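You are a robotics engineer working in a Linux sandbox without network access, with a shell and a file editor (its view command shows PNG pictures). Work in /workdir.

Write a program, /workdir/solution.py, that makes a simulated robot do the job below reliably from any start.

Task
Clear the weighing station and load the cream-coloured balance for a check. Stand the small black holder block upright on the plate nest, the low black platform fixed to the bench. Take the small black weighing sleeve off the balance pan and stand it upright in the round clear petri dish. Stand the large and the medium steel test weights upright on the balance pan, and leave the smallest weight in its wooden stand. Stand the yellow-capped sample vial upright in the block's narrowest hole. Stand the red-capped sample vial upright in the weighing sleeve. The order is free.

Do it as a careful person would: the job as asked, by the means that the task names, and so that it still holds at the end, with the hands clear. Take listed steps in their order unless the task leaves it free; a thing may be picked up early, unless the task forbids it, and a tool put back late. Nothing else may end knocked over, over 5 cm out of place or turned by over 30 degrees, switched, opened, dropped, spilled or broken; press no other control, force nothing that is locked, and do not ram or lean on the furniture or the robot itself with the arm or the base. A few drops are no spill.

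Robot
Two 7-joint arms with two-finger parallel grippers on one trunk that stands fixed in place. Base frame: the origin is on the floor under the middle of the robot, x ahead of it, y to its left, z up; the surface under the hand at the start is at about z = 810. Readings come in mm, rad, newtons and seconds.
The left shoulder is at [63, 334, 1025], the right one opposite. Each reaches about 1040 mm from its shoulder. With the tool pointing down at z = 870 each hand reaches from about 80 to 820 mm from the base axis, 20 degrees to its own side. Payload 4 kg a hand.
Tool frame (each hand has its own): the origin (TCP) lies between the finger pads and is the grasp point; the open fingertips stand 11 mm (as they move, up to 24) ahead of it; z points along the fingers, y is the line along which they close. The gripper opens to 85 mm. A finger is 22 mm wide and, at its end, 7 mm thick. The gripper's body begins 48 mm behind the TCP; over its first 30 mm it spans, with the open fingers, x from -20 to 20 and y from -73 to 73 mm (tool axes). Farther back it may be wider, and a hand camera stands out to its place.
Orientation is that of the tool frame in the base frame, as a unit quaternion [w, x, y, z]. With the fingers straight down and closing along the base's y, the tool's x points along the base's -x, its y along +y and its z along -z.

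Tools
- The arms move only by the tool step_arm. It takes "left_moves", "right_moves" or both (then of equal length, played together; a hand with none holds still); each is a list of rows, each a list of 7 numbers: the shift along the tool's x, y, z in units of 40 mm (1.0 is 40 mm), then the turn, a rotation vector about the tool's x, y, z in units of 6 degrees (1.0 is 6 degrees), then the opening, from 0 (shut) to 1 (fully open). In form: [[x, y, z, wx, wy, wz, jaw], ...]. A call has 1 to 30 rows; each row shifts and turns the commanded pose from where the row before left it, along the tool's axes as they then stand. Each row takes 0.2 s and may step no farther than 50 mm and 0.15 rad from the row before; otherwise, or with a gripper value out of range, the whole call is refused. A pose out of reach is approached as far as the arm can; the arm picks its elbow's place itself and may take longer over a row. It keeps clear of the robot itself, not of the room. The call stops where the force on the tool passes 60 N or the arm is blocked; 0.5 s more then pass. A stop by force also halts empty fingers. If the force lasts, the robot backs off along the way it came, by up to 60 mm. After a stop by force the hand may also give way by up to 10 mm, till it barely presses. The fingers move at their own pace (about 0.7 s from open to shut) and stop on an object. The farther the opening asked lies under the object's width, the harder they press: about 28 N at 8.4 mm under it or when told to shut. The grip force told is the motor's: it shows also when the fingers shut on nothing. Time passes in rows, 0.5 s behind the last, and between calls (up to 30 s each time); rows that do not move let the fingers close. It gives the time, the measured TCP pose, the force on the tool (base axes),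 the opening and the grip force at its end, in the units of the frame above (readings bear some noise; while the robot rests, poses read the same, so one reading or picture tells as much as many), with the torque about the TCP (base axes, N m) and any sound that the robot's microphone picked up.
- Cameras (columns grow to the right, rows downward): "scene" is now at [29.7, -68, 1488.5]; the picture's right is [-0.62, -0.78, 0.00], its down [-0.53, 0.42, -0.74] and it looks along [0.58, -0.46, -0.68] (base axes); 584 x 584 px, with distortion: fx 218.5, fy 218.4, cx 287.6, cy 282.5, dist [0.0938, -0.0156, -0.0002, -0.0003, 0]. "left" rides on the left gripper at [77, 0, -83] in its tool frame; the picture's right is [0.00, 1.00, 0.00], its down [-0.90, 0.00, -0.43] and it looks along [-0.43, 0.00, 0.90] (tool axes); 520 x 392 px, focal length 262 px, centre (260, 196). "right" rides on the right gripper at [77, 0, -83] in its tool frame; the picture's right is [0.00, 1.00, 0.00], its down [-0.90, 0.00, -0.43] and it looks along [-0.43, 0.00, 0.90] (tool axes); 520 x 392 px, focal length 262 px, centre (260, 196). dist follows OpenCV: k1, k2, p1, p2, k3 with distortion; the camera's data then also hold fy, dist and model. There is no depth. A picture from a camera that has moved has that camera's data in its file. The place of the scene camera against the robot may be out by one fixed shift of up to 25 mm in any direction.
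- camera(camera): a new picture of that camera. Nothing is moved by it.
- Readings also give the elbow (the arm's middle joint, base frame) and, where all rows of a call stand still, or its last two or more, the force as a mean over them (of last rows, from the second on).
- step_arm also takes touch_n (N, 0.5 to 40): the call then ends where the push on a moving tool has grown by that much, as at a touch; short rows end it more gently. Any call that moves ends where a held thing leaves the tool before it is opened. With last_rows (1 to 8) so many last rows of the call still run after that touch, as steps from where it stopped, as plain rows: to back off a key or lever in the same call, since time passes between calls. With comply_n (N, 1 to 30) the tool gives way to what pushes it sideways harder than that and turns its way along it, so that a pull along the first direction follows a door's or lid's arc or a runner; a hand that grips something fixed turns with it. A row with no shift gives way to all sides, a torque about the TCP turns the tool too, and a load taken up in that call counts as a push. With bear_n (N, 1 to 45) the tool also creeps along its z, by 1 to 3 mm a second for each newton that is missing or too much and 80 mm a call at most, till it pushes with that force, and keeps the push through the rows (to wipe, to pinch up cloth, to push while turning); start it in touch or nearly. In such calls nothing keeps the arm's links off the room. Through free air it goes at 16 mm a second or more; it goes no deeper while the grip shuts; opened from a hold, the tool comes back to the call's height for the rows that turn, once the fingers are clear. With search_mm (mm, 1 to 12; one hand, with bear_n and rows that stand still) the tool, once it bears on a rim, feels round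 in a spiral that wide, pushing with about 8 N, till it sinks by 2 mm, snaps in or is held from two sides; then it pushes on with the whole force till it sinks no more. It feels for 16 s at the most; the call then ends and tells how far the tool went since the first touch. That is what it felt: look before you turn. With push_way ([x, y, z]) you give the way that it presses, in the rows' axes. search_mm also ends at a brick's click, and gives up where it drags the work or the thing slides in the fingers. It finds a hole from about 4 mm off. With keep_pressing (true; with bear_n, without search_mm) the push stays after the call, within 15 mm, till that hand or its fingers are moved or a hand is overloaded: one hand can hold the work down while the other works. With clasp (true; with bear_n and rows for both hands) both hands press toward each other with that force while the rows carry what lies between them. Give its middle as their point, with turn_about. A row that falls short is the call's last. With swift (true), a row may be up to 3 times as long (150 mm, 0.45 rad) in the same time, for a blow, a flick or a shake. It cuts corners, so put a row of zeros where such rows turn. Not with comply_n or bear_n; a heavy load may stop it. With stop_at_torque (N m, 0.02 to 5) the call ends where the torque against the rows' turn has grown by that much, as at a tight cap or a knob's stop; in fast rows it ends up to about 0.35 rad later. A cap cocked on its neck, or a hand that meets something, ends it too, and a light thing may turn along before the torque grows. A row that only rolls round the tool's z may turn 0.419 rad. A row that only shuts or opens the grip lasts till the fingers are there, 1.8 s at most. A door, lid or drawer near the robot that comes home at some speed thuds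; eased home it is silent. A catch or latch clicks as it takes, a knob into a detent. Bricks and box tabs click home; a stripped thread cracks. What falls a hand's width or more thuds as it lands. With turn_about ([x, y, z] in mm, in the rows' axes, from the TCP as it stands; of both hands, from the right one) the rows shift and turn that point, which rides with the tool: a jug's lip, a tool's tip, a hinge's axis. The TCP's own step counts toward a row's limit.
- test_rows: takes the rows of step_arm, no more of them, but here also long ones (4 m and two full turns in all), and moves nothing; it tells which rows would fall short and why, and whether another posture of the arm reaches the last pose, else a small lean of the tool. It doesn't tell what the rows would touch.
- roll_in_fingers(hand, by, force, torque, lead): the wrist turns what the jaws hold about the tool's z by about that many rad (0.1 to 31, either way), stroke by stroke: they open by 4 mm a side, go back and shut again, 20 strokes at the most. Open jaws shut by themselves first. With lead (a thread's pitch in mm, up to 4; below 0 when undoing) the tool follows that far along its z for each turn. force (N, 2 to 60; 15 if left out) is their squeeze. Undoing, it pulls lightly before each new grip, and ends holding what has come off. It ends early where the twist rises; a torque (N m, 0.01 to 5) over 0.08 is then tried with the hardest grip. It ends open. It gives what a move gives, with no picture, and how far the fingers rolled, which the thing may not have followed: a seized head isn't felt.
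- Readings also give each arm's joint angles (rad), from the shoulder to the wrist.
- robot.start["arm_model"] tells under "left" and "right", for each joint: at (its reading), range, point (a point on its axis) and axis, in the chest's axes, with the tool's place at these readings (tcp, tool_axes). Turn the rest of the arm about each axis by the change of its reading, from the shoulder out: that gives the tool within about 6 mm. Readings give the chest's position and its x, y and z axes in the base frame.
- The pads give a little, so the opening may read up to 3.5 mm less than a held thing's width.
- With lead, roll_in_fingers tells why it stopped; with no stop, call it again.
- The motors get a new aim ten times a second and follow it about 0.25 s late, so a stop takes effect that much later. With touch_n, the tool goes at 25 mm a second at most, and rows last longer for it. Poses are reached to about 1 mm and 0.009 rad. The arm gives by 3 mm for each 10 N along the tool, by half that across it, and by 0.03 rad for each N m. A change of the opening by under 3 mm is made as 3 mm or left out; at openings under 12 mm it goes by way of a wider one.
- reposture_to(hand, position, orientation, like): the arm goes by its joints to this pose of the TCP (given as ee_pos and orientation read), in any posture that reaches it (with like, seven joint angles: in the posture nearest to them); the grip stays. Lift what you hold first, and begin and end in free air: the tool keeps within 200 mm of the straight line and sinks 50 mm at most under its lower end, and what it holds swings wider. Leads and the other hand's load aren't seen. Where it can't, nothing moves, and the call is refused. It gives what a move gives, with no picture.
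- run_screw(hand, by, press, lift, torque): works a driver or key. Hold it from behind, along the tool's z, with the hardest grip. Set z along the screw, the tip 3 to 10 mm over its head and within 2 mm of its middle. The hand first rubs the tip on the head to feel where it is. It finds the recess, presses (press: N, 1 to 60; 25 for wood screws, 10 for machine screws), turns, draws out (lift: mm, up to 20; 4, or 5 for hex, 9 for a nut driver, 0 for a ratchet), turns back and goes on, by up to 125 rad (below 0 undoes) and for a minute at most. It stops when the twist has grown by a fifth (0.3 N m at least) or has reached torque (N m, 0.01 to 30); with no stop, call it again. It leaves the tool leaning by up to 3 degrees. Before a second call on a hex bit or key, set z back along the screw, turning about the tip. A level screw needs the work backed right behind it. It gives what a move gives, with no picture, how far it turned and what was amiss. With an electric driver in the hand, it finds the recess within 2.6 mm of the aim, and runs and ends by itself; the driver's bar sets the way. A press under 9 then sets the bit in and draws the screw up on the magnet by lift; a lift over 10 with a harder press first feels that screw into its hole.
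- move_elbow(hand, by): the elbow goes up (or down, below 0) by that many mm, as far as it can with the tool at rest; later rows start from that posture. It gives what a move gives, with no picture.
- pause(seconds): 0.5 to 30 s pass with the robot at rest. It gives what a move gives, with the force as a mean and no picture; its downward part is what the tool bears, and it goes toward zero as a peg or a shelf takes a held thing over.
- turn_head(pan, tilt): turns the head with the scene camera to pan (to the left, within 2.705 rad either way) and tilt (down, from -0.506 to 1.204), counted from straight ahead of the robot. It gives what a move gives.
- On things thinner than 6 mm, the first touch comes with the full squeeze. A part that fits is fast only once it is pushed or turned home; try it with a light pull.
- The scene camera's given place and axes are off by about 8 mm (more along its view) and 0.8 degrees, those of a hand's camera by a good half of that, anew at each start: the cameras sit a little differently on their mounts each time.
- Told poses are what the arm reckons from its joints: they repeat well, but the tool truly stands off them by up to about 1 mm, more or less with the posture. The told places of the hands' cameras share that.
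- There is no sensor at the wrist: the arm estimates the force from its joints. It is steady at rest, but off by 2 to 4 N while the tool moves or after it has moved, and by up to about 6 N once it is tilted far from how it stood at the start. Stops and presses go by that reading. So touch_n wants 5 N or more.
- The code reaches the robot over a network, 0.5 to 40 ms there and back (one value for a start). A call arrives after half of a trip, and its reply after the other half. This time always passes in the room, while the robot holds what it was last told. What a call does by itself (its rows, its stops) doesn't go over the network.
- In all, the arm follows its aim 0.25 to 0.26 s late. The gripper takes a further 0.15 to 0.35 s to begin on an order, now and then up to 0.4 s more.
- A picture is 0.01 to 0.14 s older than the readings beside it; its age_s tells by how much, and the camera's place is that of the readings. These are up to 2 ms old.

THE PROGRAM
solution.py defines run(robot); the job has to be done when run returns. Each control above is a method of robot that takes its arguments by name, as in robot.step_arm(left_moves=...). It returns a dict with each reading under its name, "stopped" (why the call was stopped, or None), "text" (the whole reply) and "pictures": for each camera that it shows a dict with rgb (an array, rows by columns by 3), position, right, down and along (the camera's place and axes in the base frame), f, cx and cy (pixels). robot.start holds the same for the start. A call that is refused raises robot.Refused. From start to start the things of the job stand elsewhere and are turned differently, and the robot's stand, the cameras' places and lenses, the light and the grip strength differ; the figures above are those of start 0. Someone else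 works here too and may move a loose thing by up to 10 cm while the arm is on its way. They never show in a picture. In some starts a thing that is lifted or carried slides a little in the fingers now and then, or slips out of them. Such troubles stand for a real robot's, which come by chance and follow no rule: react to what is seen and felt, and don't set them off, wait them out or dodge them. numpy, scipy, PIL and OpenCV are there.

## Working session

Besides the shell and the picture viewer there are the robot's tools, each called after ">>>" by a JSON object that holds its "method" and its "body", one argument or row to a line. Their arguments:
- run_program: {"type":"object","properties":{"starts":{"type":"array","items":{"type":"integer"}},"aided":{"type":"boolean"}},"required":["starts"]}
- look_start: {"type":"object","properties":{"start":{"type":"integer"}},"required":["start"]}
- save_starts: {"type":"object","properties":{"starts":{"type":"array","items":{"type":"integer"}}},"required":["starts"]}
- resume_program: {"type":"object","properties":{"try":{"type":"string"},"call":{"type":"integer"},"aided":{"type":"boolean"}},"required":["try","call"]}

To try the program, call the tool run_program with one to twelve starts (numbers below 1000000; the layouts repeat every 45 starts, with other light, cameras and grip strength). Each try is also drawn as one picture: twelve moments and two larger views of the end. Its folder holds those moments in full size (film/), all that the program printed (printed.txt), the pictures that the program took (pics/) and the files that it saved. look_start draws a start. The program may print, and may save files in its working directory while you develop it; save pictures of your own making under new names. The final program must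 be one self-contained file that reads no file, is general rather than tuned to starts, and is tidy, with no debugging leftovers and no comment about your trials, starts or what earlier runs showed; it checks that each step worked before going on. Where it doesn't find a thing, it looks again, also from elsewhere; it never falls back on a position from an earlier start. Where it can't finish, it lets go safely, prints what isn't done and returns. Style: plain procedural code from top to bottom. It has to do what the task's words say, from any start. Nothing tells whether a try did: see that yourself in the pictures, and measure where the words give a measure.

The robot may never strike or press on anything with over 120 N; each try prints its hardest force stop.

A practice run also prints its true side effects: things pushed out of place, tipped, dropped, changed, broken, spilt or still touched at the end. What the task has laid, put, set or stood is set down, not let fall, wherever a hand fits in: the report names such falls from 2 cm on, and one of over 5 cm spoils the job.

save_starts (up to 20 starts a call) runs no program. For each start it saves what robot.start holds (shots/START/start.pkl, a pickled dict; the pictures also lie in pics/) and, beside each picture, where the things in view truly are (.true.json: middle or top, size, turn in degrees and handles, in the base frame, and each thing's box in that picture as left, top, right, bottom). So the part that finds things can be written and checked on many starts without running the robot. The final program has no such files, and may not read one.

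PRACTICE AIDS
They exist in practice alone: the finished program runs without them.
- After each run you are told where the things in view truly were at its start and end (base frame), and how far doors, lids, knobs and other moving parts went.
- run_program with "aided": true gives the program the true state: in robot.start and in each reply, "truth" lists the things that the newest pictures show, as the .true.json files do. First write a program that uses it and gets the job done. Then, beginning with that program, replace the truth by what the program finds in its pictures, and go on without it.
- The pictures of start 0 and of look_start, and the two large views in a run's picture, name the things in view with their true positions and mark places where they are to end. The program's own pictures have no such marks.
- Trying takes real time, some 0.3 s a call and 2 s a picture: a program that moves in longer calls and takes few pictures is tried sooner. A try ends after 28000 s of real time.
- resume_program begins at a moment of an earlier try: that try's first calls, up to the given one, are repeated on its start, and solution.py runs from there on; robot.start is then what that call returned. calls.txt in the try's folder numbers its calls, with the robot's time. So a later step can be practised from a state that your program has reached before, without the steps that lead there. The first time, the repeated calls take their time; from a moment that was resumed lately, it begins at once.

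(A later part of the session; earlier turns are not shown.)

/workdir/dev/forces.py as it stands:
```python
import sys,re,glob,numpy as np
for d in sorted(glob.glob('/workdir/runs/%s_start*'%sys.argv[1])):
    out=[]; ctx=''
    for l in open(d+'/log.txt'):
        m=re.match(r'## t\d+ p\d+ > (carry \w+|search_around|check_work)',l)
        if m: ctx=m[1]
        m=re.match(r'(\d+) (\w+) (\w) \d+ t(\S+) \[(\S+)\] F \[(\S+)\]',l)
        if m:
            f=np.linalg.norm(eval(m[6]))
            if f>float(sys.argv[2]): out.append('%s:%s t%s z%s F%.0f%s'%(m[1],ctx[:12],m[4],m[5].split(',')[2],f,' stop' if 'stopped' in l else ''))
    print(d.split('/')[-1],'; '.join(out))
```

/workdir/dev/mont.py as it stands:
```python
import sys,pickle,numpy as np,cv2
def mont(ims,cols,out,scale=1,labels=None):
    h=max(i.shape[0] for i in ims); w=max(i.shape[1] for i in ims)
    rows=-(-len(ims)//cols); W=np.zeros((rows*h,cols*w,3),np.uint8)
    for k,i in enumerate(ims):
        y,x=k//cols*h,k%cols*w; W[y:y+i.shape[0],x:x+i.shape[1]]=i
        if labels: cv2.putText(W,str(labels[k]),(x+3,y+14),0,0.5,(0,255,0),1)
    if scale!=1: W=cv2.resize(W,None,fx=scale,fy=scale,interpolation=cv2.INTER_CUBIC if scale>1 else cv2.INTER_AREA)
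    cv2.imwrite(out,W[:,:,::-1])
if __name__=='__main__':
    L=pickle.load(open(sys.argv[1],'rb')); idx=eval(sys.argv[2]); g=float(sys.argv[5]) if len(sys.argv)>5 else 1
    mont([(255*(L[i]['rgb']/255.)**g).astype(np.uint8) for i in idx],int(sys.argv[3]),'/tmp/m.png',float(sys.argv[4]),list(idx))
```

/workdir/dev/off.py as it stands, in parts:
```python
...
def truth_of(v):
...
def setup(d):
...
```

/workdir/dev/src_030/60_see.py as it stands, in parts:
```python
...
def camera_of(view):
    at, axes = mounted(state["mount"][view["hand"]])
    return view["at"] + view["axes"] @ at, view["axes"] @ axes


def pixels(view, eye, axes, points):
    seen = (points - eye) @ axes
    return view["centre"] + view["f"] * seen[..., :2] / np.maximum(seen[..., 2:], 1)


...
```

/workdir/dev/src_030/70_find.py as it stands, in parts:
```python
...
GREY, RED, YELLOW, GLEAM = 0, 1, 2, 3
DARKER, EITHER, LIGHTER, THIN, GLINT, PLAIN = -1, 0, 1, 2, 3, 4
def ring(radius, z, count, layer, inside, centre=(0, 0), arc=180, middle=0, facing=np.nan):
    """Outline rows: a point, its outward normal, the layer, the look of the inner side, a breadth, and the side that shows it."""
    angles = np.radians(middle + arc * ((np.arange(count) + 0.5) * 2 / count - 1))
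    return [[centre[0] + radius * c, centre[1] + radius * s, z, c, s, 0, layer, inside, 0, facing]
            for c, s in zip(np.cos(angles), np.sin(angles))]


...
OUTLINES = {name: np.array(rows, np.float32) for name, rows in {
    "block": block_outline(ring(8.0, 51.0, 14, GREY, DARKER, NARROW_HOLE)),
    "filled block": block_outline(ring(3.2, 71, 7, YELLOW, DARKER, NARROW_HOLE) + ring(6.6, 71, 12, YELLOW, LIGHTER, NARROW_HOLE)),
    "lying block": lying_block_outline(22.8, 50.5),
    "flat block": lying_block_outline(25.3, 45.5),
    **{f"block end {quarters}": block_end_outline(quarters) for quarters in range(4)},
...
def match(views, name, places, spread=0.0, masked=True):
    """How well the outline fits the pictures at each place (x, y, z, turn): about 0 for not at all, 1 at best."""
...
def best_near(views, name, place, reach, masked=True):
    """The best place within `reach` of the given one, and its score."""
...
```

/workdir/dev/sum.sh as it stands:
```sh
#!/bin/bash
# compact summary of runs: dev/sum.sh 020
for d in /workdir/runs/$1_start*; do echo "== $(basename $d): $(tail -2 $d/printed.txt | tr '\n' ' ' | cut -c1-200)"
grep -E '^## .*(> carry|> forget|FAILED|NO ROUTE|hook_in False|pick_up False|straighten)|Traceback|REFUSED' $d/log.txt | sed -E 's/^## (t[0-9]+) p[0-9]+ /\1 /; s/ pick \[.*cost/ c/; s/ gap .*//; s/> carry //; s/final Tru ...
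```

>>> {"method": "run_program", "body": {
  "starts": [20038,20039,20040,20041,20043,20044,20045,20046,20047,20048],
  "aided": true
}}

```text
start 20038: the program ran to its end; ended at 540 s after 317 calls; force stops 0; side effects: none; picture: runs/041_start20038/film.png
truly, at the start (base frame, mm): vial holder block middle [602.0, -668.0, 836.0], turned 57.0 degrees; plate nest top [396.0, -766.0, 839.0], turned 0.0 degrees; weighing sleeve top [709.0, -302.0, 871.0], turned -147.0 degrees; petri dish top [685.0, -802.0, 814.0], turned -70.0 degrees; weighing pan top [692.0, -303.0, 868.0], turned 0.0 degrees; fifty gram test weight middle [310.0, -229.0, 825.0], turned -134.0 degrees; holder block narrow hole top [584.0, -671.0, 835.0], turned 57.0 degrees; sample vial middle [455.0, -357.0, 833.0], turned -2.0 degrees; glass vial middle [387.0, -649.0, 962.0], turned 30.0 degrees; rear clamp jaw middle [387.0, -627.0, 925.0], slid to -1.1 (shut -1.0, open 3.0); front clamp jaw middle [387.0, -670.0, 925.0], slid to -1.1 (shut -1.0, open 3.0); vial cap middle [484.0, -243.0, 946.0], turned -114.0 degrees; vial cap middle [464.0, -243.0, 946.0], turned -89.0 degrees; air hose middle [442.0, -536.0, 838.0]; glass vial middle [484.0, -243.0, 926.0], turned -114.0 degrees; vial cap middle [444.0, -243.0, 946.0], turned -58.0 degrees
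truly, at the end (base frame, mm): vial holder block middle [398.0, -766.0, 865.0], turned 38.0 degrees; plate nest top [396.0, -766.0, 839.0], turned 0.0 degrees; weighing sleeve top [688.0, -801.0, 817.0], turned 124.0 degrees; petri dish top [685.0, -802.0, 814.0], turned -70.0 degrees; hundred gram test weight middle [710.0, -292.0, 887.0], turned 160.0 degrees; weighing pan top [692.0, -303.0, 867.0], turned 0.0 degrees; fifty gram test weight middle [674.0, -312.0, 882.0], turned -45.0 degrees; sample vial middle [380.0, -763.0, 887.0], turned 24.0 degrees; holder block narrow hole top [380.0, -763.0, 864.0], turned 38.0 degrees; sample vial middle [687.0, -801.0, 840.0], turned -85.0 degrees; emergency stop middle [85.0, -769.0, 899.0], slid to 0.0 (shut 0.0, open 6.0); glass vial middle [387.0, -649.0, 962.0], turned 30.0 degrees; clamp valve middle [82.0, -845.0, 862.0], turned to 0.0 degrees (shut 0.0, open 90.0); front clamp jaw middle [387.0, -670.0, 925.0], slid to -1.1 (shut -1.0, open 3.0); air pump switch middle [22.0, -845.0, 862.0], turned to 0.0 degrees (shut 0.0, open 90.0); rear clamp jaw middle [387.0, -627.0, 925.0], slid to -1.1 (shut -1.0, open 3.0)
truly, parts that move: rear clamp jaw slides from -1 (shut) to 3 (open) mm: -1.1 at the start, -1.1 to -1.1 on the way, -1.1 at the end; front clamp jaw slides from -1 (shut) to 3 (open) mm: -1.1 at the start, -1.1 to -1.1 on the way, -1.1 at the end; emergency stop slides from 0 (shut) to 6 (open) mm: 0 at the start, 0 to 0 on the way, 0 at the end; clamp valve turns from 0 (shut) to 90 (open) degrees: 0 at the start, 0 to 0 on the way, 0 at the end; air pump switch turns from 0 (shut) to 90 (open) degrees: 0 at the start, 0 to 0 on the way, 0 at the end; balance calibrate key slides from 0 (shut)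 to 2 (open) mm: -0 at the start, -0 to -0 on the way, -0 at the end; balance tare key slides from 0 (shut) to 2 (open) mm: -0 at the start, -0 to -0 on the way, -0 at the end; balance power key slides from 0 (shut) to 2 (open) mm: -0 at the start, -0 to -0 on the way, -0 at the end
Everything is in its place.
sim 540 s, cpu 97 s, 52 pictures, tries 0111111

start 20039: the program ran to its end; ended at 608 s after 350 calls; force stops 0; side effects: none; picture: runs/041_start20039/film.png
truly, at the start (base frame, mm): vial holder block middle [767.0, -371.0, 836.0], turned 84.0 degrees; plate nest top [396.0, -716.0, 839.0], turned 0.0 degrees; weighing sleeve top [701.0, -234.0, 871.0], turned 102.0 degrees; petri dish top [788.0, -587.0, 814.0], turned 140.0 degrees; hundred gram test weight middle [257.0, -483.0, 829.0], turned 152.0 degrees; weighing pan top [692.0, -253.0, 868.0], turned 0.0 degrees; fifty gram test weight middle [276.0, -352.0, 825.0], turned 7.0 degrees; sample vial middle [616.0, -844.0, 833.0], turned 53.0 degrees; holder block narrow hole top [752.0, -382.0, 835.0], turned 84.0 degrees; sample vial middle [353.0, -372.0, 833.0], turned 34.0 degrees; vial cap middle [384.0, -193.0, 946.0], turned -30.0 degrees; vial cap middle [404.0, -193.0, 946.0], turned 165.0 degrees; vial cap middle [424.0, -193.0, 946.0], turned -53.0 degrees; vial cap middle [444.0, -193.0, 946.0], turned -58.0 degrees; glass vial middle [384.0, -193.0, 926.0], turned -30.0 degrees; glass vial middle [404.0, -193.0, 926.0], turned 165.0 degrees
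truly, at the end (base frame, mm): vial holder block middle [399.0, -718.0, 865.0], turned 41.0 degrees; plate nest top [396.0, -716.0, 839.0], turned 0.0 degrees; weighing sleeve top [789.0, -588.0, 817.0], turned 52.0 degrees; petri dish top [788.0, -587.0, 814.0], turned 140.0 degrees; hundred gram test weight middle [710.0, -261.0, 887.0], turned -154.0 degrees; weighing pan top [692.0, -253.0, 867.0], turned 0.0 degrees; fifty gram test weight middle [674.0, -242.0, 882.0], turned 67.0 degrees; sample vial middle [381.0, -716.0, 887.0], turned 86.0 degrees; holder block narrow hole top [380.0, -716.0, 864.0], turned 41.0 degrees; sample vial middle [788.0, -588.0, 840.0], turned -57.0 degrees; emergency stop middle [85.0, -719.0, 899.0], slid to 0.0 (shut 0.0, open 6.0); clamp valve middle [82.0, -795.0, 862.0], turned to 0.0 degrees (shut 0.0, open 90.0); air pump switch middle [22.0, -795.0, 862.0], turned to 0.0 degrees (shut 0.0, open 90.0); glass vial middle [387.0, -599.0, 962.0], turned 30.0 degrees; sample vial middle [190.0, -915.0, 836.0], turned -12.0 degrees; sample vial middle [230.0, -915.0, 836.0], turned 19.0 degrees
truly, parts that move: rear clamp jaw slides from -1 (shut) to 3 (open) mm: -1.1 at the start, -1.1 to -1.1 on the way, -1.1 at the end; front clamp jaw slides from -1 (shut) to 3 (open) mm: -1.1 at the start, -1.1 to -1.1 on the way, -1.1 at the end; balance power key slides from 0 (shut) to 2 (open) mm: -0 at the start, -0 to -0 on the way, -0 at the end; balance calibrate key slides from 0 (shut) to 2 (open) mm: -0 at the start, -0 to -0 on the way, -0 at the end; balance tare key slides from 0 (shut) to 2 (open) mm: -0 at the start, -0 to -0 on the way, -0 at the end; air pump switch turns from 0 (shut) to 90 (open) degrees: 0 at the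 start, 0 to 0 on the way, 0 at the end; shaker heat dial turns from -60 (shut) to 60 (open) degrees: -60 at the start, -60 to -60 on the way, -60 at the end; shaker run key slides from 0 (shut) to 2 (open) mm: -0 at the start, -0 to -0 on the way, -0 at the end
Everything is in its place.
sim 608 s, cpu 110 s, 56 pictures, tries 0211111

start 20040: the program ran to its end; ended at 668 s after 370 calls; force stops 0; side effects: none; picture: runs/041_start20040/film.png
truly, at the start (base frame, mm): vial holder block middle [893.0, 281.0, 836.0], turned 30.0 degrees; plate nest top [822.0, -190.0, 839.0], turned 45.0 degrees; weighing sleeve top [675.0, 342.0, 871.0], turned -25.0 degrees; petri dish top [949.0, 14.0, 814.0], turned 91.0 degrees; hundred gram test weight middle [606.0, 49.0, 829.0], turned -80.0 degrees; weighing pan top [704.0, 346.0, 868.0], turned 45.0 degrees; fifty gram test weight middle [397.0, 109.0, 825.0], turned -59.0 degrees; sample vial middle [759.0, -246.0, 833.0], turned 103.0 degrees; holder block narrow hole top [876.0, 286.0, 835.0], turned 30.0 degrees; sample vial middle [535.0, 97.0, 833.0], turned 177.0 degrees; vial cap middle [443.0, 170.0, 946.0], turned 15.0 degrees; vial cap middle [457.0, 184.0, 946.0], turned -150.0 degrees; vial cap middle [471.0, 198.0, 946.0], turned -8.0 degrees; vial cap middle [486.0, 213.0, 946.0], turned -13.0 degrees; vial cap middle [458.0, 156.0, 946.0], turned 34.0 degrees; vial cap middle [500.0, 227.0, 946.0], turned -44.0 degrees
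truly, at the end (base frame, mm): vial holder block middle [824.0, -187.0, 865.0], turned -39.0 degrees; plate nest top [822.0, -190.0, 839.0], turned 45.0 degrees; weighing sleeve top [947.0, 16.0, 817.0], turned -81.0 degrees; petri dish top [949.0, 14.0, 814.0], turned 91.0 degrees; hundred gram test weight middle [725.0, 355.0, 887.0], turned -20.0 degrees; weighing pan top [704.0, 346.0, 867.0], turned 45.0 degrees; fifty gram test weight middle [683.0, 343.0, 882.0], turned -85.0 degrees; sample vial middle [822.0, -169.0, 887.0], turned 88.0 degrees; holder block narrow hole top [822.0, -169.0, 864.0], turned -39.0 degrees; sample vial middle [947.0, 15.0, 840.0], turned 67.0 degrees; barrier belt middle [181.0, 819.0, 929.0], its own corners [[-121.0, 1111.0, 905.0], [482.0, 527.0, 905.0], [482.0, 527.0, 955.0], [-121.0, 1111.0, 955.0]], 8% lying open; barrier belt middle [402.0, 1087.0, 929.0], its own corners [[120.0, 1358.0, 905.0], [683.0, 816.0, 905.0], [683.0, 816.0, 955.0], [120.0, 1358.0, 955.0]], 8% lying open
truly, parts that move: rear clamp jaw slides from -1 (shut) to 3 (open) mm: -1.1 at the start, -1.1 to -1.1 on the way, -1.1 at the end; front clamp jaw slides from -1 (shut) to 3 (open) mm: -1.1 at the start, -1.1 to -1.1 on the way, -1.1 at the end; emergency stop slides from 0 (shut) to 6 (open) mm: 0 at the start, 0 to 0 on the way, 0 at the end; shaker run key slides from 0 (shut) to 2 (open) mm: -0 at the start, -0 to -0 on the way, -0 at the end; clamp valve turns from 0 (shut) to 90 (open) degrees: 0 at the start, 0 to 0 on the way, 0 at the end; air pump switch turns from 0 (shut) to 90 (open) degrees: 0 at the start, 0 to 0 on the way, 0 at the end; shaker heat dial turns from -60 (shut) to 60 (open) degrees: -60 at the start, -60 to -60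 on the way, -60 at the end; shaker speed dial turns from -60 (shut) to 60 (open) degrees: -60 at the start, -60 to -60 on the way, -60 at the end
Everything is in its place.
sim 668 s, cpu 108 s, 55 pictures, tries 0211111

start 20041: the program ran to its end; ended at 577 s after 340 calls; force stops 0; side effects: none; picture: runs/041_start20041/film.png
truly, at the start (base frame, mm): vial holder block middle [510.0, 749.0, 836.0], turned 168.0 degrees; plate nest top [765.0, 397.0, 839.0], turned 90.0 degrees; petri dish top [761.0, 753.0, 814.0], turned -84.0 degrees; hundred gram test weight middle [545.0, 251.0, 829.0], turned 48.0 degrees; fifty gram test weight middle [382.0, 459.0, 825.0], turned 127.0 degrees; sample vial middle [608.0, 337.0, 833.0], turned 26.0 degrees; holder block narrow hole top [519.0, 733.0, 835.0], turned 168.0 degrees; sample vial middle [332.0, 341.0, 833.0], turned -19.0 degrees; vial cap middle [303.0, 484.0, 946.0], turned -161.0 degrees; vial cap middle [303.0, 464.0, 946.0], turned -76.0 degrees; vial cap middle [283.0, 484.0, 946.0], turned -75.0 degrees; vial cap middle [303.0, 444.0, 946.0], turned -72.0 degrees; shaker lead middle [362.0, 527.0, 854.0]; vial cap middle [303.0, 424.0, 946.0], turned -118.0 degrees; vial cap middle [263.0, 484.0, 946.0], turned -46.0 degrees; shaker lead middle [355.0, 515.0, 841.0]
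truly, at the end (base frame, mm): vial holder block middle [767.0, 398.0, 865.0], turned 126.0 degrees; plate nest top [765.0, 397.0, 839.0], turned 90.0 degrees; weighing sleeve top [762.0, 752.0, 817.0], turned -90.0 degrees; petri dish top [761.0, 753.0, 814.0], turned -84.0 degrees; hundred gram test weight middle [292.0, 710.0, 887.0], turned 146.0 degrees; weighing pan top [303.0, 692.0, 867.0], turned 90.0 degrees; fifty gram test weight middle [312.0, 674.0, 882.0], turned -73.0 degrees; sample vial middle [764.0, 380.0, 887.0], turned -21.0 degrees; holder block narrow hole top [764.0, 380.0, 864.0], turned 126.0 degrees; sample vial middle [761.0, 752.0, 840.0], turned -70.0 degrees; balance calibrate key middle [345.0, 815.0, 1065.0], slid to -0.0 (shut 0.0, open 2.0); balance cable middle [391.0, 870.0, 954.0]; vial cap middle [243.0, 484.0, 946.0], turned -24.0 degrees; vial cap middle [263.0, 484.0, 946.0], turned -46.0 degrees; vial cap middle [283.0, 484.0, 946.0], turned -75.0 degrees; vial cap middle [303.0, 484.0, 946.0], turned -161.0 degrees
truly, parts that move: balance tare key slides from 0 (shut) to 2 (open) mm: -0 at the start, -0 to -0 on the way, -0 at the end; balance power key slides from 0 (shut) to 2 (open) mm: -0 at the start, -0 to -0 on the way, -0 at the end; balance calibrate key slides from 0 (shut) to 2 (open) mm: -0 at the start, -0 to -0 on the way, -0 at the end; front clamp jaw slides from -1 (shut) to 3 (open) mm: -1.1 at the start, -1.1 to -1.1 on the way, -1.1 at the end; rear clamp jaw slides from -1 (shut) to 3 (open) mm: -1.1 at the start, -1.1 to -1.1 on the way, -1.1 at the end; emergency stop slides from 0 (shut) to 6 (open) mm: 0 at the start, 0 to 0 on the way, 0 at the end; shaker run key slides from 0 (shut) to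 2 (open) mm: -0 at the start, -0 to -0 on the way, -0 at the end; shaker heat dial turns from -60 (shut) to 60 (open) degrees: -60 at the start, -60 to -60 on the way, -60 at the end
Everything is in its place.
sim 576 s, cpu 108 s, 60 pictures, tries 0111121

start 20043: the program ran to its end; ended at 600 s after 345 calls; force stops 0; side effects: none; picture: runs/041_start20043/film.png
truly, at the start (base frame, mm): vial holder block middle [364.0, -332.0, 836.0], turned -88.0 degrees; plate nest top [396.0, -716.0, 839.0], turned 0.0 degrees; weighing sleeve top [699.0, -239.0, 871.0], turned 132.0 degrees; petri dish top [666.0, -808.0, 814.0], turned 138.0 degrees; hundred gram test weight middle [240.0, -578.0, 829.0], turned 169.0 degrees; weighing pan top [692.0, -253.0, 868.0], turned 0.0 degrees; fifty gram test weight middle [414.0, -413.0, 825.0], turned 100.0 degrees; sample vial middle [466.0, -843.0, 833.0], turned 145.0 degrees; holder block narrow hole top [377.0, -319.0, 835.0], turned -88.0 degrees; sample vial middle [261.0, -262.0, 833.0], turned -73.0 degrees; glass vial middle [387.0, -599.0, 962.0], turned 30.0 degrees; rear clamp jaw middle [387.0, -577.0, 925.0], slid to -1.1 (shut -1.0, open 3.0); front clamp jaw middle [387.0, -620.0, 925.0], slid to -1.1 (shut -1.0, open 3.0); vial cap middle [464.0, -193.0, 946.0], turned -89.0 degrees; vial cap middle [444.0, -193.0, 946.0], turned -58.0 degrees; vial cap middle [484.0, -193.0, 946.0], turned -114.0 degrees
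truly, at the end (base frame, mm): vial holder block middle [400.0, -715.0, 865.0], turned -48.0 degrees; plate nest top [396.0, -716.0, 839.0], turned 0.0 degrees; weighing sleeve top [666.0, -806.0, 817.0], turned 58.0 degrees; petri dish top [666.0, -808.0, 814.0], turned 138.0 degrees; hundred gram test weight middle [678.0, -261.0, 887.0], turned 179.0 degrees; weighing pan top [692.0, -253.0, 867.0], turned 0.0 degrees; fifty gram test weight middle [714.0, -242.0, 882.0], turned 123.0 degrees; sample vial middle [401.0, -697.0, 887.0], turned -141.0 degrees; holder block narrow hole top [401.0, -697.0, 864.0], turned -48.0 degrees; sample vial middle [666.0, -806.0, 840.0], turned 6.0 degrees; emergency stop middle [85.0, -719.0, 899.0], slid to 0.0 (shut 0.0, open 6.0); clamp valve middle [82.0, -795.0, 862.0], turned to 0.0 degrees (shut 0.0, open 90.0); air pump switch middle [22.0, -795.0, 862.0], turned to 0.0 degrees (shut 0.0, open 90.0); glass vial middle [387.0, -599.0, 962.0], turned 30.0 degrees; sample vial middle [190.0, -915.0, 836.0], turned -12.0 degrees; sample vial middle [230.0, -915.0, 836.0], turned 19.0 degrees
truly, parts that move: rear clamp jaw slides from -1 (shut) to 3 (open) mm: -1.1 at the start, -1.1 to -1.1 on the way, -1.1 at the end; front clamp jaw slides from -1 (shut) to 3 (open) mm: -1.1 at the start, -1.1 to -1.1 on the way, -1.1 at the end; clamp valve turns from 0 (shut) to 90 (open) degrees: 0 at the start, 0 to 0 on the way, 0 at the end; air pump switch turns from 0 (shut) to 90 (open) degrees: 0 at the start, 0 to 0 on the way, 0 at the end; emergency stop slides from 0 (shut) to 6 (open) mm: 0 at the start, 0 to 0 on the way, 0 at the end; balance calibrate key slides from 0 (shut) to 2 (open) mm: -0 at the start, -0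 to -0 on the way, -0 at the end; balance tare key slides from 0 (shut) to 2 (open) mm: -0 at the start, -0 to -0 on the way, -0 at the end; balance power key slides from 0 (shut) to 2 (open) mm: -0 at the start, -0 to -0 on the way, -0 at the end
Everything is in its place.
sim 600 s, cpu 108 s, 55 pictures, tries 0121111

start 20044: the program ran to its end; ended at 591 s after 347 calls; force stops 0; side effects: none; picture: runs/041_start20044/film.png
truly, at the start (base frame, mm): vial holder block middle [764.0, -425.0, 836.0], turned 107.0 degrees; plate nest top [396.0, -716.0, 839.0], turned 0.0 degrees; weighing sleeve top [661.0, -245.0, 871.0], turned -174.0 degrees; hundred gram test weight middle [237.0, -591.0, 829.0], turned 99.0 degrees; weighing pan top [692.0, -253.0, 868.0], turned 0.0 degrees; fifty gram test weight middle [382.0, -289.0, 825.0], turned -138.0 degrees; sample vial middle [391.0, -881.0, 833.0], turned -121.0 degrees; holder block narrow hole top [755.0, -441.0, 835.0], turned 107.0 degrees; sample vial middle [305.0, -268.0, 833.0], turned 0.0 degrees; vial cap middle [384.0, -193.0, 946.0], turned -30.0 degrees; vial cap middle [404.0, -193.0, 946.0], turned 165.0 degrees; vial cap middle [424.0, -193.0, 946.0], turned -53.0 degrees; vial cap middle [444.0, -193.0, 946.0], turned -58.0 degrees; vial cap middle [384.0, -213.0, 946.0], turned -11.0 degrees; vial cap middle [464.0, -193.0, 946.0], turned -89.0 degrees; glass vial middle [384.0, -193.0, 926.0], turned -30.0 degrees
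truly, at the end (base frame, mm): vial holder block middle [398.0, -716.0, 865.0], turned 41.0 degrees; plate nest top [396.0, -716.0, 839.0], turned 0.0 degrees; weighing sleeve top [768.0, -728.0, 817.0], turned 114.0 degrees; petri dish top [766.0, -727.0, 814.0], turned -47.0 degrees; hundred gram test weight middle [711.0, -242.0, 887.0], turned -166.0 degrees; weighing pan top [692.0, -253.0, 867.0], turned 0.0 degrees; fifty gram test weight middle [674.0, -262.0, 882.0], turned 171.0 degrees; sample vial middle [380.0, -714.0, 887.0], turned -101.0 degrees; holder block narrow hole top [380.0, -714.0, 864.0], turned 41.0 degrees; sample vial middle [768.0, -727.0, 840.0], turned -135.0 degrees; emergency stop middle [85.0, -719.0, 899.0], slid to 0.0 (shut 0.0, open 6.0); clamp valve middle [82.0, -795.0, 862.0], turned to 0.0 degrees (shut 0.0, open 90.0); air pump switch middle [22.0, -795.0, 862.0], turned to 0.0 degrees (shut 0.0, open 90.0); glass vial middle [387.0, -599.0, 962.0], turned 30.0 degrees; sample vial middle [190.0, -915.0, 836.0], turned -12.0 degrees; sample vial middle [230.0, -915.0, 836.0], turned 19.0 degrees
truly, parts that move: balance calibrate key slides from 0 (shut) to 2 (open) mm: -0 at the start, -0 to -0 on the way, -0 at the end; rear clamp jaw slides from -1 (shut) to 3 (open) mm: -1.1 at the start, -1.1 to -1.1 on the way, -1.1 at the end; front clamp jaw slides from -1 (shut) to 3 (open) mm: -1.1 at the start, -1.1 to -1.1 on the way, -1.1 at the end; shaker heat dial turns from -60 (shut) to 60 (open) degrees: -60 at the start, -60 to -60 on the way, -60 at the end; shaker run key slides from 0 (shut) to 2 (open) mm: -0 at the start, -0 to -0 on the way, -0 at the end; emergency stop slides from 0 (shut) to 6 (open) mm: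 0 at the start, 0 to 0 on the way, 0 at the end; clamp valve turns from 0 (shut) to 90 (open) degrees: 0 at the start, 0 to 0 on the way, 0 at the end; air pump switch turns from 0 (shut) to 90 (open) degrees: 0 at the start, 0 to 0 on the way, 0 at the end
Everything is in its place.
sim 591 s, cpu 106 s, 58 pictures, tries 0111111

start 20045: the program ran to its end; ended at 777 s after 452 calls; force stops 0; side effects: none; picture: runs/041_start20045/film.png
truly, at the start (base frame, mm): vial holder block middle [501.0, -593.0, 836.0], turned -95.0 degrees; plate nest top [446.0, -716.0, 839.0], turned 0.0 degrees; weighing sleeve top [767.0, -234.0, 871.0], turned 155.0 degrees; petri dish top [648.0, -808.0, 814.0], turned 26.0 degrees; hundred gram test weight middle [580.0, -494.0, 829.0], turned 162.0 degrees; weighing pan top [742.0, -253.0, 868.0], turned 0.0 degrees; fifty gram test weight middle [492.0, -300.0, 825.0], turned 127.0 degrees; sample vial middle [662.0, -718.0, 833.0], turned 59.0 degrees; holder block narrow hole top [516.0, -582.0, 835.0], turned -95.0 degrees; sample vial middle [446.0, -315.0, 833.0], turned 16.0 degrees; glass vial middle [437.0, -599.0, 962.0], turned 30.0 degrees; rear clamp jaw middle [437.0, -577.0, 925.0], slid to -1.1 (shut -1.0, open 3.0); front clamp jaw middle [437.0, -620.0, 925.0], slid to -1.1 (shut -1.0, open 3.0); vial cap middle [434.0, -193.0, 946.0], turned -30.0 degrees; vial cap middle [454.0, -193.0, 946.0], turned 165.0 degrees; vial cap middle [454.0, -253.0, 946.0], turned 52.0 degrees
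truly, at the end (base frame, mm): vial holder block middle [450.0, -713.0, 865.0], turned 46.0 degrees; plate nest top [446.0, -716.0, 839.0], turned 0.0 degrees; weighing sleeve top [650.0, -808.0, 817.0], turned 107.0 degrees; petri dish top [648.0, -808.0, 814.0], turned 26.0 degrees; hundred gram test weight middle [765.0, -261.0, 887.0], turned -178.0 degrees; weighing pan top [742.0, -253.0, 867.0], turned 0.0 degrees; fifty gram test weight middle [731.0, -261.0, 882.0], turned 69.0 degrees; sample vial middle [432.0, -713.0, 887.0], turned 85.0 degrees; holder block narrow hole top [431.0, -713.0, 864.0], turned 46.0 degrees; sample vial middle [650.0, -808.0, 840.0], turned -94.0 degrees; emergency stop middle [135.0, -719.0, 899.0], slid to 0.0 (shut 0.0, open 6.0); clamp valve middle [132.0, -795.0, 862.0], turned to 0.0 degrees (shut 0.0, open 90.0); air pump switch middle [72.0, -795.0, 862.0], turned to 0.0 degrees (shut 0.0, open 90.0); sample vial middle [240.0, -915.0, 836.0], turned -12.0 degrees; shaker heat dial middle [7.0, -796.0, 862.0], turned to -60.0 degrees (shut -60.0, open 60.0); shaker run key middle [6.0, -717.0, 876.0], slid to -0.0 (shut 0.0, open 2.0)
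truly, parts that move: rear clamp jaw slides from -1 (shut) to 3 (open) mm: -1.1 at the start, -1.1 to -1.1 on the way, -1.1 at the end; front clamp jaw slides from -1 (shut) to 3 (open) mm: -1.1 at the start, -1.1 to -1.1 on the way, -1.1 at the end; emergency stop slides from 0 (shut) to 6 (open) mm: 0 at the start, 0 to 0 on the way, 0 at the end; clamp valve turns from 0 (shut) to 90 (open) degrees: 0 at the start, 0 to 0 on the way, 0 at the end; air pump switch turns from 0 (shut) to 90 (open) degrees: 0 at the start, 0 to 0 on the way, 0 at the end; shaker heat dial turns from -60 (shut) to 60 (open) degrees: -60 at the start, -60 to -60 on the way, -60 at the end; shaker run key slides from 0 (shut) to 2 (open) mm: -0 at the start, -0 to -0 on the way, -0 at the end; balance calibrate key slides from 0 (shut) to 2 (open) mm: -0 at the start, -0 to -0 on the way, -0 at the end
Everything is in its place.
sim 778 s, cpu 129 s, 78 pictures, tries 0411111

start 20046: the program ran to its end; ended at 1224 s after 714 calls; force stops 0; side effects: none; picture: runs/041_start20046/film.png
truly, at the start (base frame, mm): vial holder block middle [896.0, 107.0, 836.0], turned -107.0 degrees; plate nest top [786.0, -226.0, 839.0], turned 45.0 degrees; weighing sleeve top [659.0, 286.0, 871.0], turned 50.0 degrees; petri dish top [921.0, -16.0, 814.0], turned 41.0 degrees; hundred gram test weight middle [330.0, 80.0, 829.0], turned -68.0 degrees; weighing pan top [668.0, 310.0, 868.0], turned 45.0 degrees; fifty gram test weight middle [539.0, 123.0, 825.0], turned -79.0 degrees; sample vial middle [1001.0, -48.0, 833.0], turned 29.0 degrees; holder block narrow hole top [912.0, 115.0, 835.0], turned -107.0 degrees; sample vial middle [484.0, -108.0,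 833.0], turned -157.0 degrees; vial cap middle [478.0, 206.0, 946.0], turned -69.0 degrees; vial cap middle [493.0, 191.0, 946.0], turned -91.0 degrees; vial cap middle [465.0, 192.0, 946.0], turned -44.0 degrees; vial cap middle [507.0, 178.0, 946.0], turned -120.0 degrees; vial cap middle [451.0, 177.0, 946.0], turned -13.0 degrees; vial cap middle [521.0, 163.0, 946.0], turned 154.0 degrees
truly, at the end (base frame, mm): vial holder block middle [783.0, -222.0, 865.0], turned -134.0 degrees; plate nest top [786.0, -226.0, 839.0], turned 45.0 degrees; weighing sleeve top [919.0, -15.0, 817.0], turned 45.0 degrees; petri dish top [921.0, -16.0, 814.0], turned 41.0 degrees; hundred gram test weight middle [651.0, 309.0, 887.0], turned -78.0 degrees; weighing pan top [668.0, 310.0, 867.0], turned 45.0 degrees; fifty gram test weight middle [691.0, 321.0, 882.0], turned -137.0 degrees; sample vial middle [801.0, -222.0, 887.0], turned 98.0 degrees; holder block narrow hole top [801.0, -222.0, 864.0], turned -134.0 degrees; sample vial middle [918.0, -15.0, 840.0], turned -73.0 degrees; barrier belt middle [145.0, 784.0, 929.0], its own corners [[-156.0, 1076.0, 905.0], [447.0, 492.0, 905.0], [447.0, 492.0, 955.0], [-156.0, 1076.0, 955.0]], 8% lying open; barrier belt middle [366.0, 1052.0, 929.0], its own corners [[84.0, 1323.0, 905.0], [648.0, 781.0, 905.0], [648.0, 781.0, 955.0], [84.0, 1323.0, 955.0]], 8% lying open; mains switch middle [442.0, -684.0, 862.0], turned to 90.0 degrees (shut 0.0, open 90.0)
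truly, parts that move: balance power key slides from 0 (shut) to 2 (open) mm: -0 at the start, -0 to -0 on the way, -0 at the end; emergency stop slides from 0 (shut) to 6 (open) mm: 0 at the start, 0 to 0 on the way, 0 at the end; front clamp jaw slides from -1 (shut) to 3 (open) mm: -1.1 at the start, -1.1 to -1.1 on the way, -1.1 at the end; rear clamp jaw slides from -1 (shut) to 3 (open) mm: -1.1 at the start, -1.1 to -1.1 on the way, -1.1 at the end; clamp valve turns from 0 (shut) to 90 (open) degrees: 0 at the start, 0 to 0 on the way, 0 at the end; shaker run key slides from 0 (shut) to 2 (open) mm: -0 at the start, -0 to -0 on the way, -0 at the end; shaker speed dial turns from -60 (shut) to 60 (open) degrees: -60 at the start, -60 to -60 on the way, -60 at the end; mains switch turns from 0 (shut) to 90 (open) degrees: 90 at the start, 90 to 90 on the way, 90 at the end
Everything is in its place.
sim 1224 s, cpu 132 s, 137 pictures, tries 0211111

start 20047: the program ran to its end; ended at 582 s after 324 calls; force stops 0; side effects: none; picture: runs/041_start20047/film.png
truly, at the start (base frame, mm): vial holder block middle [776.0, 121.0, 836.0], turned -85.0 degrees; plate nest top [751.0, -261.0, 839.0], turned 45.0 degrees; weighing sleeve top [635.0, 301.0, 871.0], turned -27.0 degrees; petri dish top [882.0, 71.0, 814.0], turned -39.0 degrees; hundred gram test weight middle [440.0, -58.0, 829.0], turned 94.0 degrees; weighing pan top [633.0, 275.0, 868.0], turned 45.0 degrees; fifty gram test weight middle [346.0, 6.0, 825.0], turned -74.0 degrees; sample vial middle [957.0, -21.0, 833.0], turned 153.0 degrees; holder block narrow hole top [788.0, 134.0, 835.0], turned -85.0 degrees; sample vial middle [298.0, 71.0, 833.0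], turned 148.0 degrees; vial cap middle [429.0, 72.0, 946.0], turned 97.0 degrees; vial cap middle [401.0, 71.0, 946.0], turned -170.0 degrees; vial cap middle [444.0, 86.0, 946.0], turned -163.0 degrees; vial cap middle [415.0, 85.0, 946.0], turned -45.0 degrees; vial cap middle [443.0, 170.0, 946.0], turned -69.0 degrees; glass vial middle [429.0, 72.0, 926.0], turned 97.0 degrees
truly, at the end (base frame, mm): vial holder block middle [754.0, -260.0, 865.0], turned -46.0 degrees; plate nest top [751.0, -261.0, 839.0], turned 45.0 degrees; weighing sleeve top [883.0, 71.0, 817.0], turned -89.0 degrees; petri dish top [883.0, 70.0, 814.0], turned -39.0 degrees; hundred gram test weight middle [650.0, 282.0, 887.0], turned 85.0 degrees; weighing pan top [633.0, 275.0, 867.0], turned 45.0 degrees; fifty gram test weight middle [609.0, 270.0, 882.0], turned -84.0 degrees; sample vial middle [754.0, -242.0, 887.0], turned -164.0 degrees; sample vial middle [882.0, 70.0, 840.0], turned 106.0 degrees; barrier belt middle [110.0, 748.0, 929.0], its own corners [[-191.0, 1040.0, 905.0], [412.0, 457.0, 905.0], [412.0, 457.0, 955.0], [-191.0, 1040.0, 955.0]], 8% lying open; barrier belt middle [331.0, 1016.0, 929.0], its own corners [[49.0, 1288.0, 905.0], [612.0, 745.0, 905.0], [612.0, 745.0, 955.0], [49.0, 1288.0, 955.0]], 8% lying open; mains switch middle [407.0, -720.0, 862.0], turned to 90.0 degrees (shut 0.0, open 90.0); shaker speed dial middle [450.0, -675.0, 862.0], turned to -60.0 degrees (shut -60.0, open 60.0)
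truly, parts that move: emergency stop slides from 0 (shut) to 6 (open) mm: 0 at the start, 0 to 0 on the way, 0 at the end; front clamp jaw slides from -1 (shut) to 3 (open) mm: -1.1 at the start, -1.1 to -1.1 on the way, -1.1 at the end; rear clamp jaw slides from -1 (shut) to 3 (open) mm: -1.1 at the start, -1.1 to -1.1 on the way, -1.1 at the end; shaker run key slides from 0 (shut) to 2 (open) mm: -0 at the start, -0 to -0 on the way, -0 at the end; shaker speed dial turns from -60 (shut) to 60 (open) degrees: -60 at the start, -60 to -60 on the way, -60 at the end; shaker heat dial turns from -60 (shut) to 60 (open) degrees: -60 at the start, -60 to -60 on the way, -60 at the end; air pump switch turns from 0 (shut) to 90 (open) degrees: 0 at the start, 0 to 0 on the way, 0 at the end; mains switch turns from 0 (shut) to 90 (open) degrees: 90 at the start, 90 to 90 on the way, 90 at the end
Everything is in its place.
sim 582 s, cpu 93 s, 52 pictures, tries 0111111

start 20048: the program ran to its end; ended at 611 s after 343 calls; force stops 0; side effects: none; picture: runs/041_start20048/film.png
truly, at the start (base frame, mm): vial holder block middle [682.0, -378.0, 836.0], turned 79.0 degrees; weighing sleeve top [629.0, -242.0, 871.0], turned 6.0 degrees; hundred gram test weight middle [241.0, -539.0, 829.0], turned -22.0 degrees; weighing pan top [642.0, -253.0, 868.0], turned 0.0 degrees; fifty gram test weight middle [241.0, -167.0, 825.0], turned 134.0 degrees; sample vial middle [460.0, -648.0, 833.0], turned 161.0 degrees; holder block narrow hole top [666.0, -388.0, 835.0], turned 79.0 degrees; sample vial middle [404.0, -416.0, 833.0], turned 0.0 degrees; vial cap middle [334.0, -233.0, 946.0], turned 145.0 degrees; vial cap middle [354.0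, -233.0, 946.0], turned -90.0 degrees; vial cap middle [434.0, -193.0, 946.0], turned -114.0 degrees; glass vial middle [334.0, -233.0, 926.0], turned 145.0 degrees; vial cap middle [334.0, -213.0, 946.0], turned -11.0 degrees; vial cap middle [374.0, -233.0, 946.0], turned -7.0 degrees; vial cap middle [414.0, -193.0, 946.0], turned -89.0 degrees; glass vial middle [354.0, -233.0, 926.0], turned -90.0 degrees
truly, at the end (base frame, mm): vial holder block middle [350.0, -717.0, 865.0], turned 47.0 degrees; plate nest top [346.0, -716.0, 839.0], turned 0.0 degrees; weighing sleeve top [695.0, -765.0, 817.0], turned -6.0 degrees; petri dish top [696.0, -765.0, 814.0], turned 75.0 degrees; hundred gram test weight middle [660.0, -242.0, 887.0], turned 83.0 degrees; weighing pan top [642.0, -253.0, 867.0], turned 0.0 degrees; fifty gram test weight middle [623.0, -242.0, 882.0], turned -141.0 degrees; sample vial middle [331.0, -717.0, 887.0], turned -125.0 degrees; holder block narrow hole top [331.0, -717.0, 864.0], turned 47.0 degrees; sample vial middle [695.0, -765.0, 840.0], turned 40.0 degrees; emergency stop middle [35.0, -719.0, 899.0], slid to 0.0 (shut 0.0, open 6.0); glass vial middle [337.0, -599.0, 962.0], turned 30.0 degrees; front clamp jaw middle [337.0, -620.0, 925.0], slid to -1.1 (shut -1.0, open 3.0); clamp valve middle [32.0, -795.0, 862.0], turned to 0.0 degrees (shut 0.0, open 90.0); sample vial middle [180.0, -915.0, 836.0], turned 19.0 degrees; sample vial middle [140.0, -915.0, 836.0], turned -12.0 degrees
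truly, parts that move: balance calibrate key slides from 0 (shut) to 2 (open) mm: -0 at the start, -0 to -0 on the way, -0 at the end; balance tare key slides from 0 (shut) to 2 (open) mm: -0 at the start, -0 to -0 on the way, -0 at the end; balance power key slides from 0 (shut) to 2 (open) mm: -0 at the start, -0 to -0 on the way, -0 at the end; emergency stop slides from 0 (shut) to 6 (open) mm: 0 at the start, 0 to 0 on the way, 0 at the end; clamp valve turns from 0 (shut) to 90 (open) degrees: 0 at the start, 0 to 0 on the way, 0 at the end; air pump switch turns from 0 (shut) to 90 (open) degrees: 0 at the start, 0 to 0 on the way, 0 at the end; rear clamp jaw slides from -1 (shut) to 3 (open) mm: -1.1 at the start, -1.1 to -1.1 on the way, -1.1 at the end; front clamp jaw slides from -1 (shut) to 3 (open) mm: -1.1 at the start, -1.1 to -1.1 on the way, -1.1 at the end
Everything is in its place.
sim 611 s, cpu 94 s, 54 pictures, tries 0111111
```

```bash
cd /workdir; dev/sum.sh 041 | grep -A1 -E "20041|20045|20046|20039"; python3 dev/forces.py 041 9 | cut -c1-200 | awk 'NF>1'; dev/lt 041_start20046 60 760 | grep -E "identify.*True|err\[-?[0-9]\.[0-9],-?[0-9]\.[0-9]\]" | cut -c1-130 | head -30; grep "identify.*False" runs/041_start20046/log.txt | cut -d' ' -f6,7 | sort | uniq -c
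```

```text
== 041_start20039: Everything is in its place. sim 608 s, cpu 110 s, 56 pictures, tries 0211111 
t23 > straighten_arm right;t208 sleeve right c 0.05 ;t254 large weight left c 0.41 ;t315 medium weight left c 0.36 ;t358 red vial right c 1.06 ;t371 > straighten_arm left;t434 block right c 3.04 ;t454 < pick_up False 55.30;t454 > forget block;t463 block right c 0.04 ;t511 yellow vial right c 0.55 ;
--
== 041_start20041: Everything is in its place. sim 576 s, cpu 108 s, 60 pictures, tries 0111121 
t75 > straighten_arm right;t199 block left c 0.08 ;t240 sleeve left c 0.58 ;t287 yellow vial left c 0.84 ;t344 large weight left c 0.94 ;t387 medium weight left c 0.94 ;t402 > forget medium weight;t402 < pick_up False 31.70;t402 > forget medium weight;t425 medium weight left c 0.53 ;t477 red vial left c 4.09 ;
--
== 041_start20045: Everything is in its place. sim 778 s, cpu 129 s, 78 pictures, tries 0411111 
t14 > straighten_arm left;t182 sleeve right c 0.16 ;t232 large weight right c 0.29 ;t272 red vial right c 0.32 ;t324 block right c 0.63 ;t343 TRAVEL FAILED right [450.9,-715.0,916.9,-44.6,-10.0] [5;t412 block right c 10.44 ASIDE;t462 > forget block;t526 block right c 3.11 ASIDE;t576 > forget block;t591 medium weight right c 1.15 ;t644 block right c 0.02 ;t680 yellow vial right c 0.55 ;
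== 041_start20046: Everything is in its place. sim 1224 s, cpu 132 s, 137 pictures, tries 0211111 
t737 sleeve right c 0.60 ;t800 medium weight right c 0.93 ;t844 large weight left c 0.23 ;t858 > straighten_arm right;t910 red vial left c 1.24 ;t971 block left c 3.30 ASIDE;t1009 block right c 0.20 ;t1020 > straighten_arm left;t1073 yellow vial right c 2.52 ;
t109 p20 dish v2 sure 1.54 bench [241.8,52.2,810.0] shift [2.0,0.4] err[-0.5,0.3] 
t135 p22 dish v4 sure 1.26 bench [241.9,52.3,810.0] shift [0.0,0.1] err[-0.5,0.4] 
t160 p24 < identify block True
t160 p24 < identify red vial True
t160 p24 < identify yellow vial True
t201 p26 large weight v2 sure 1.65 bench [-112.1,535.3,810.0] shift [0.0,0.5] err[-0.6,-0.1] 
t201 p26 < identify large weight True
t217 p28 medium weight v2 sure 1.88 bench [66.7,417.2,810.0] shift [-0.6,1.4] err[0.6,-1.7] 
t217 p28 < identify medium weight True
t226 p30 sleeve v2 sure 1.63 bench [266.3,450.5,868.0] shift [0.0,0.6] err[-0.6,-0.9] 
t226 p30 < identify sleeve True
t636 p92 dish v2 sure 1.51 bench [241.7,52.1,810.0] shift [0.0,-0.6] err[-0.4,0.1] 
t666 p94 dish v4 sure 1.27 bench [241.8,52.3,810.0] shift [-0.1,0.2] err[-0.6,0.3] 
     25 dish False
```

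```bash
cd /workdir; cat > dev/dish2.py <<'E'
import sys; exec(open('/workdir/dev/off.py').read())
Z=[0,1,2,3,4,6,9,12,13,13.5,14,15]; SEC={'near':(45,0),'side1':(45,90),'far':(45,180),'side2':(45,270)}
res=[]
for d in sys.argv[1:]:
    V=setup(d)
    S=[v for v in V if 'dish' in truth_of(v)]
    near=[v for v in S if np.linalg.norm(camera_of(v)[0]-truth_of(v)['dish'][:3])<300 and v['held'] is None]
    near=[v for v in near if (abs(pixels(v,*camera_of(v),truth_of(v)['dish'][:3])-v['centre'])<[120,90]).all()][:6]
    O0=np.array(ring(43.4, 13.4, 32, GREY, THIN) + ring(44.0, 4.0, 16, GREY, THIN),np.float32)
    for v in near:
        OUTLINES['dish']=O0
        p=truth_of(v)['dish']; pl,s0=best_near([v],'dish',np.r_[p[:2],810,0],2)
        e=camera_of(v)[0]-pl[:3]; el=np.degrees(np.arctan2(e[2],np.hypot(*e[:2])))
        row=[]
        for z in Z:
            for k,(arc,mid) in SEC.items():
                best=[]
                for r in (42.6,43.0,43.4,43.8,44.2):
                    OUTLINES['dish']=np.array(ring(r,z,16,GREY,THIN,arc=arc,middle=mid),np.float32); best.append(match([v],'dish',pl[None],0.1)[0])
                row.append(best)
        res.append((el,s0,np.array(row).reshape(len(Z),4,5)))
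pickle.dump(res,open('/tmp/dish.pkl','wb'))
for lo,hi in ((20,50),(50,65),(65,91)):
    A=[r for r in res if lo<=r[0]<hi]; print('elev',lo,hi,len(A),'score',np.percentile([r[1] for r in A],[0,10,50]))
    M=np.mean([r[2] for r in A],0)
    for z,m in zip(Z,M): print(z,'near',m[0],'side',(m[1]+m[3])/2,'far',m[2])
E
python3 dev/dish2.py runs/041_start* runs/040_start20030 runs/040_start20028 runs/040_start20033 runs/039_start117; grep -H "measure dish.* r 7" runs/0[34]*_start*/log.txt | grep -vE "err\[-?[0-4]\.[0-9],-?[0-4]\.[0-9]\]" | awk '{for(i=1;i<=NF;i++) if($i=="sure" && $(i+1)>0.85) print}' | cut -c6-160 | head -20
```

```text
040_start20030/log.txt:## t343 p48   measure dish views 2 r 7 sure 0.97 bench [156.0,470.3,810.0] shift [-0.9,-3.9] err[-314.5,188.3] 
040_start20030/log.txt:## t620 p96   measure dish views 2 r 7 sure 0.89 bench [8.4,-196.7,810.0] shift [1.2,-4.4] err[52.9,-387.5] 
040_start20030/log.txt:## t643 p102   measure dish views 2 r 7 sure 1.07 bench [149.7,-230.9,810.0] shift [-3.8,-4.5] err[176.9,-311.8] 
040_start20030/log.txt:## t646 p104   measure dish views 4 r 7 sure 1.11 bench [149.7,-230.7,810.0] shift [-0.1,0.1] err[176.8,-311.6] 
041_start20046/log.txt:## t297 p44   measure dish views 2 r 7 sure 0.93 bench [56.9,306.3,810.0] shift [6.5,0.1] err[-310.5,51.4] 
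041_start20046/log.txt:## t395 p62   measure dish views 2 r 7 sure 0.86 bench [50.5,312.4,810.0] shift [0.9,-5.9] err[-319.3,51.2] Traceback (most recent call last):
  File "/workdir/dev/dish2.py", line 24, in <module>
    A=[r for r in res if lo<=r[0]<hi]; print('elev',lo,hi,len(A),'score',np.percentile([r[1] for r in A],[0,10,50]))
                                                                         ~~~~~~~~~~~~~^^^^^^^^^^^^^^^^^^^^^^^^^^^^^
    return _quantile_unchecked(
        a, q, axis, out, overwrite_input, method, keepdims, weights)
    return _ureduce(a,
                    func=_quantile_ureduce_func,
    ...<5 lines>...
                    overwrite_input=overwrite_input,
                    method=method)
    r = func(a, **kwargs)
    result = _quantile(arr,
                       quantiles=q,
    ...<2 lines>...
                       out=out,
                       weights=wgt)
    slices_having_nans = np.isnan(arr[-1, ...])
                                  ~~~^^^^^^^^^
IndexError: index -1 is out of bounds for axis 0 with size 0
```

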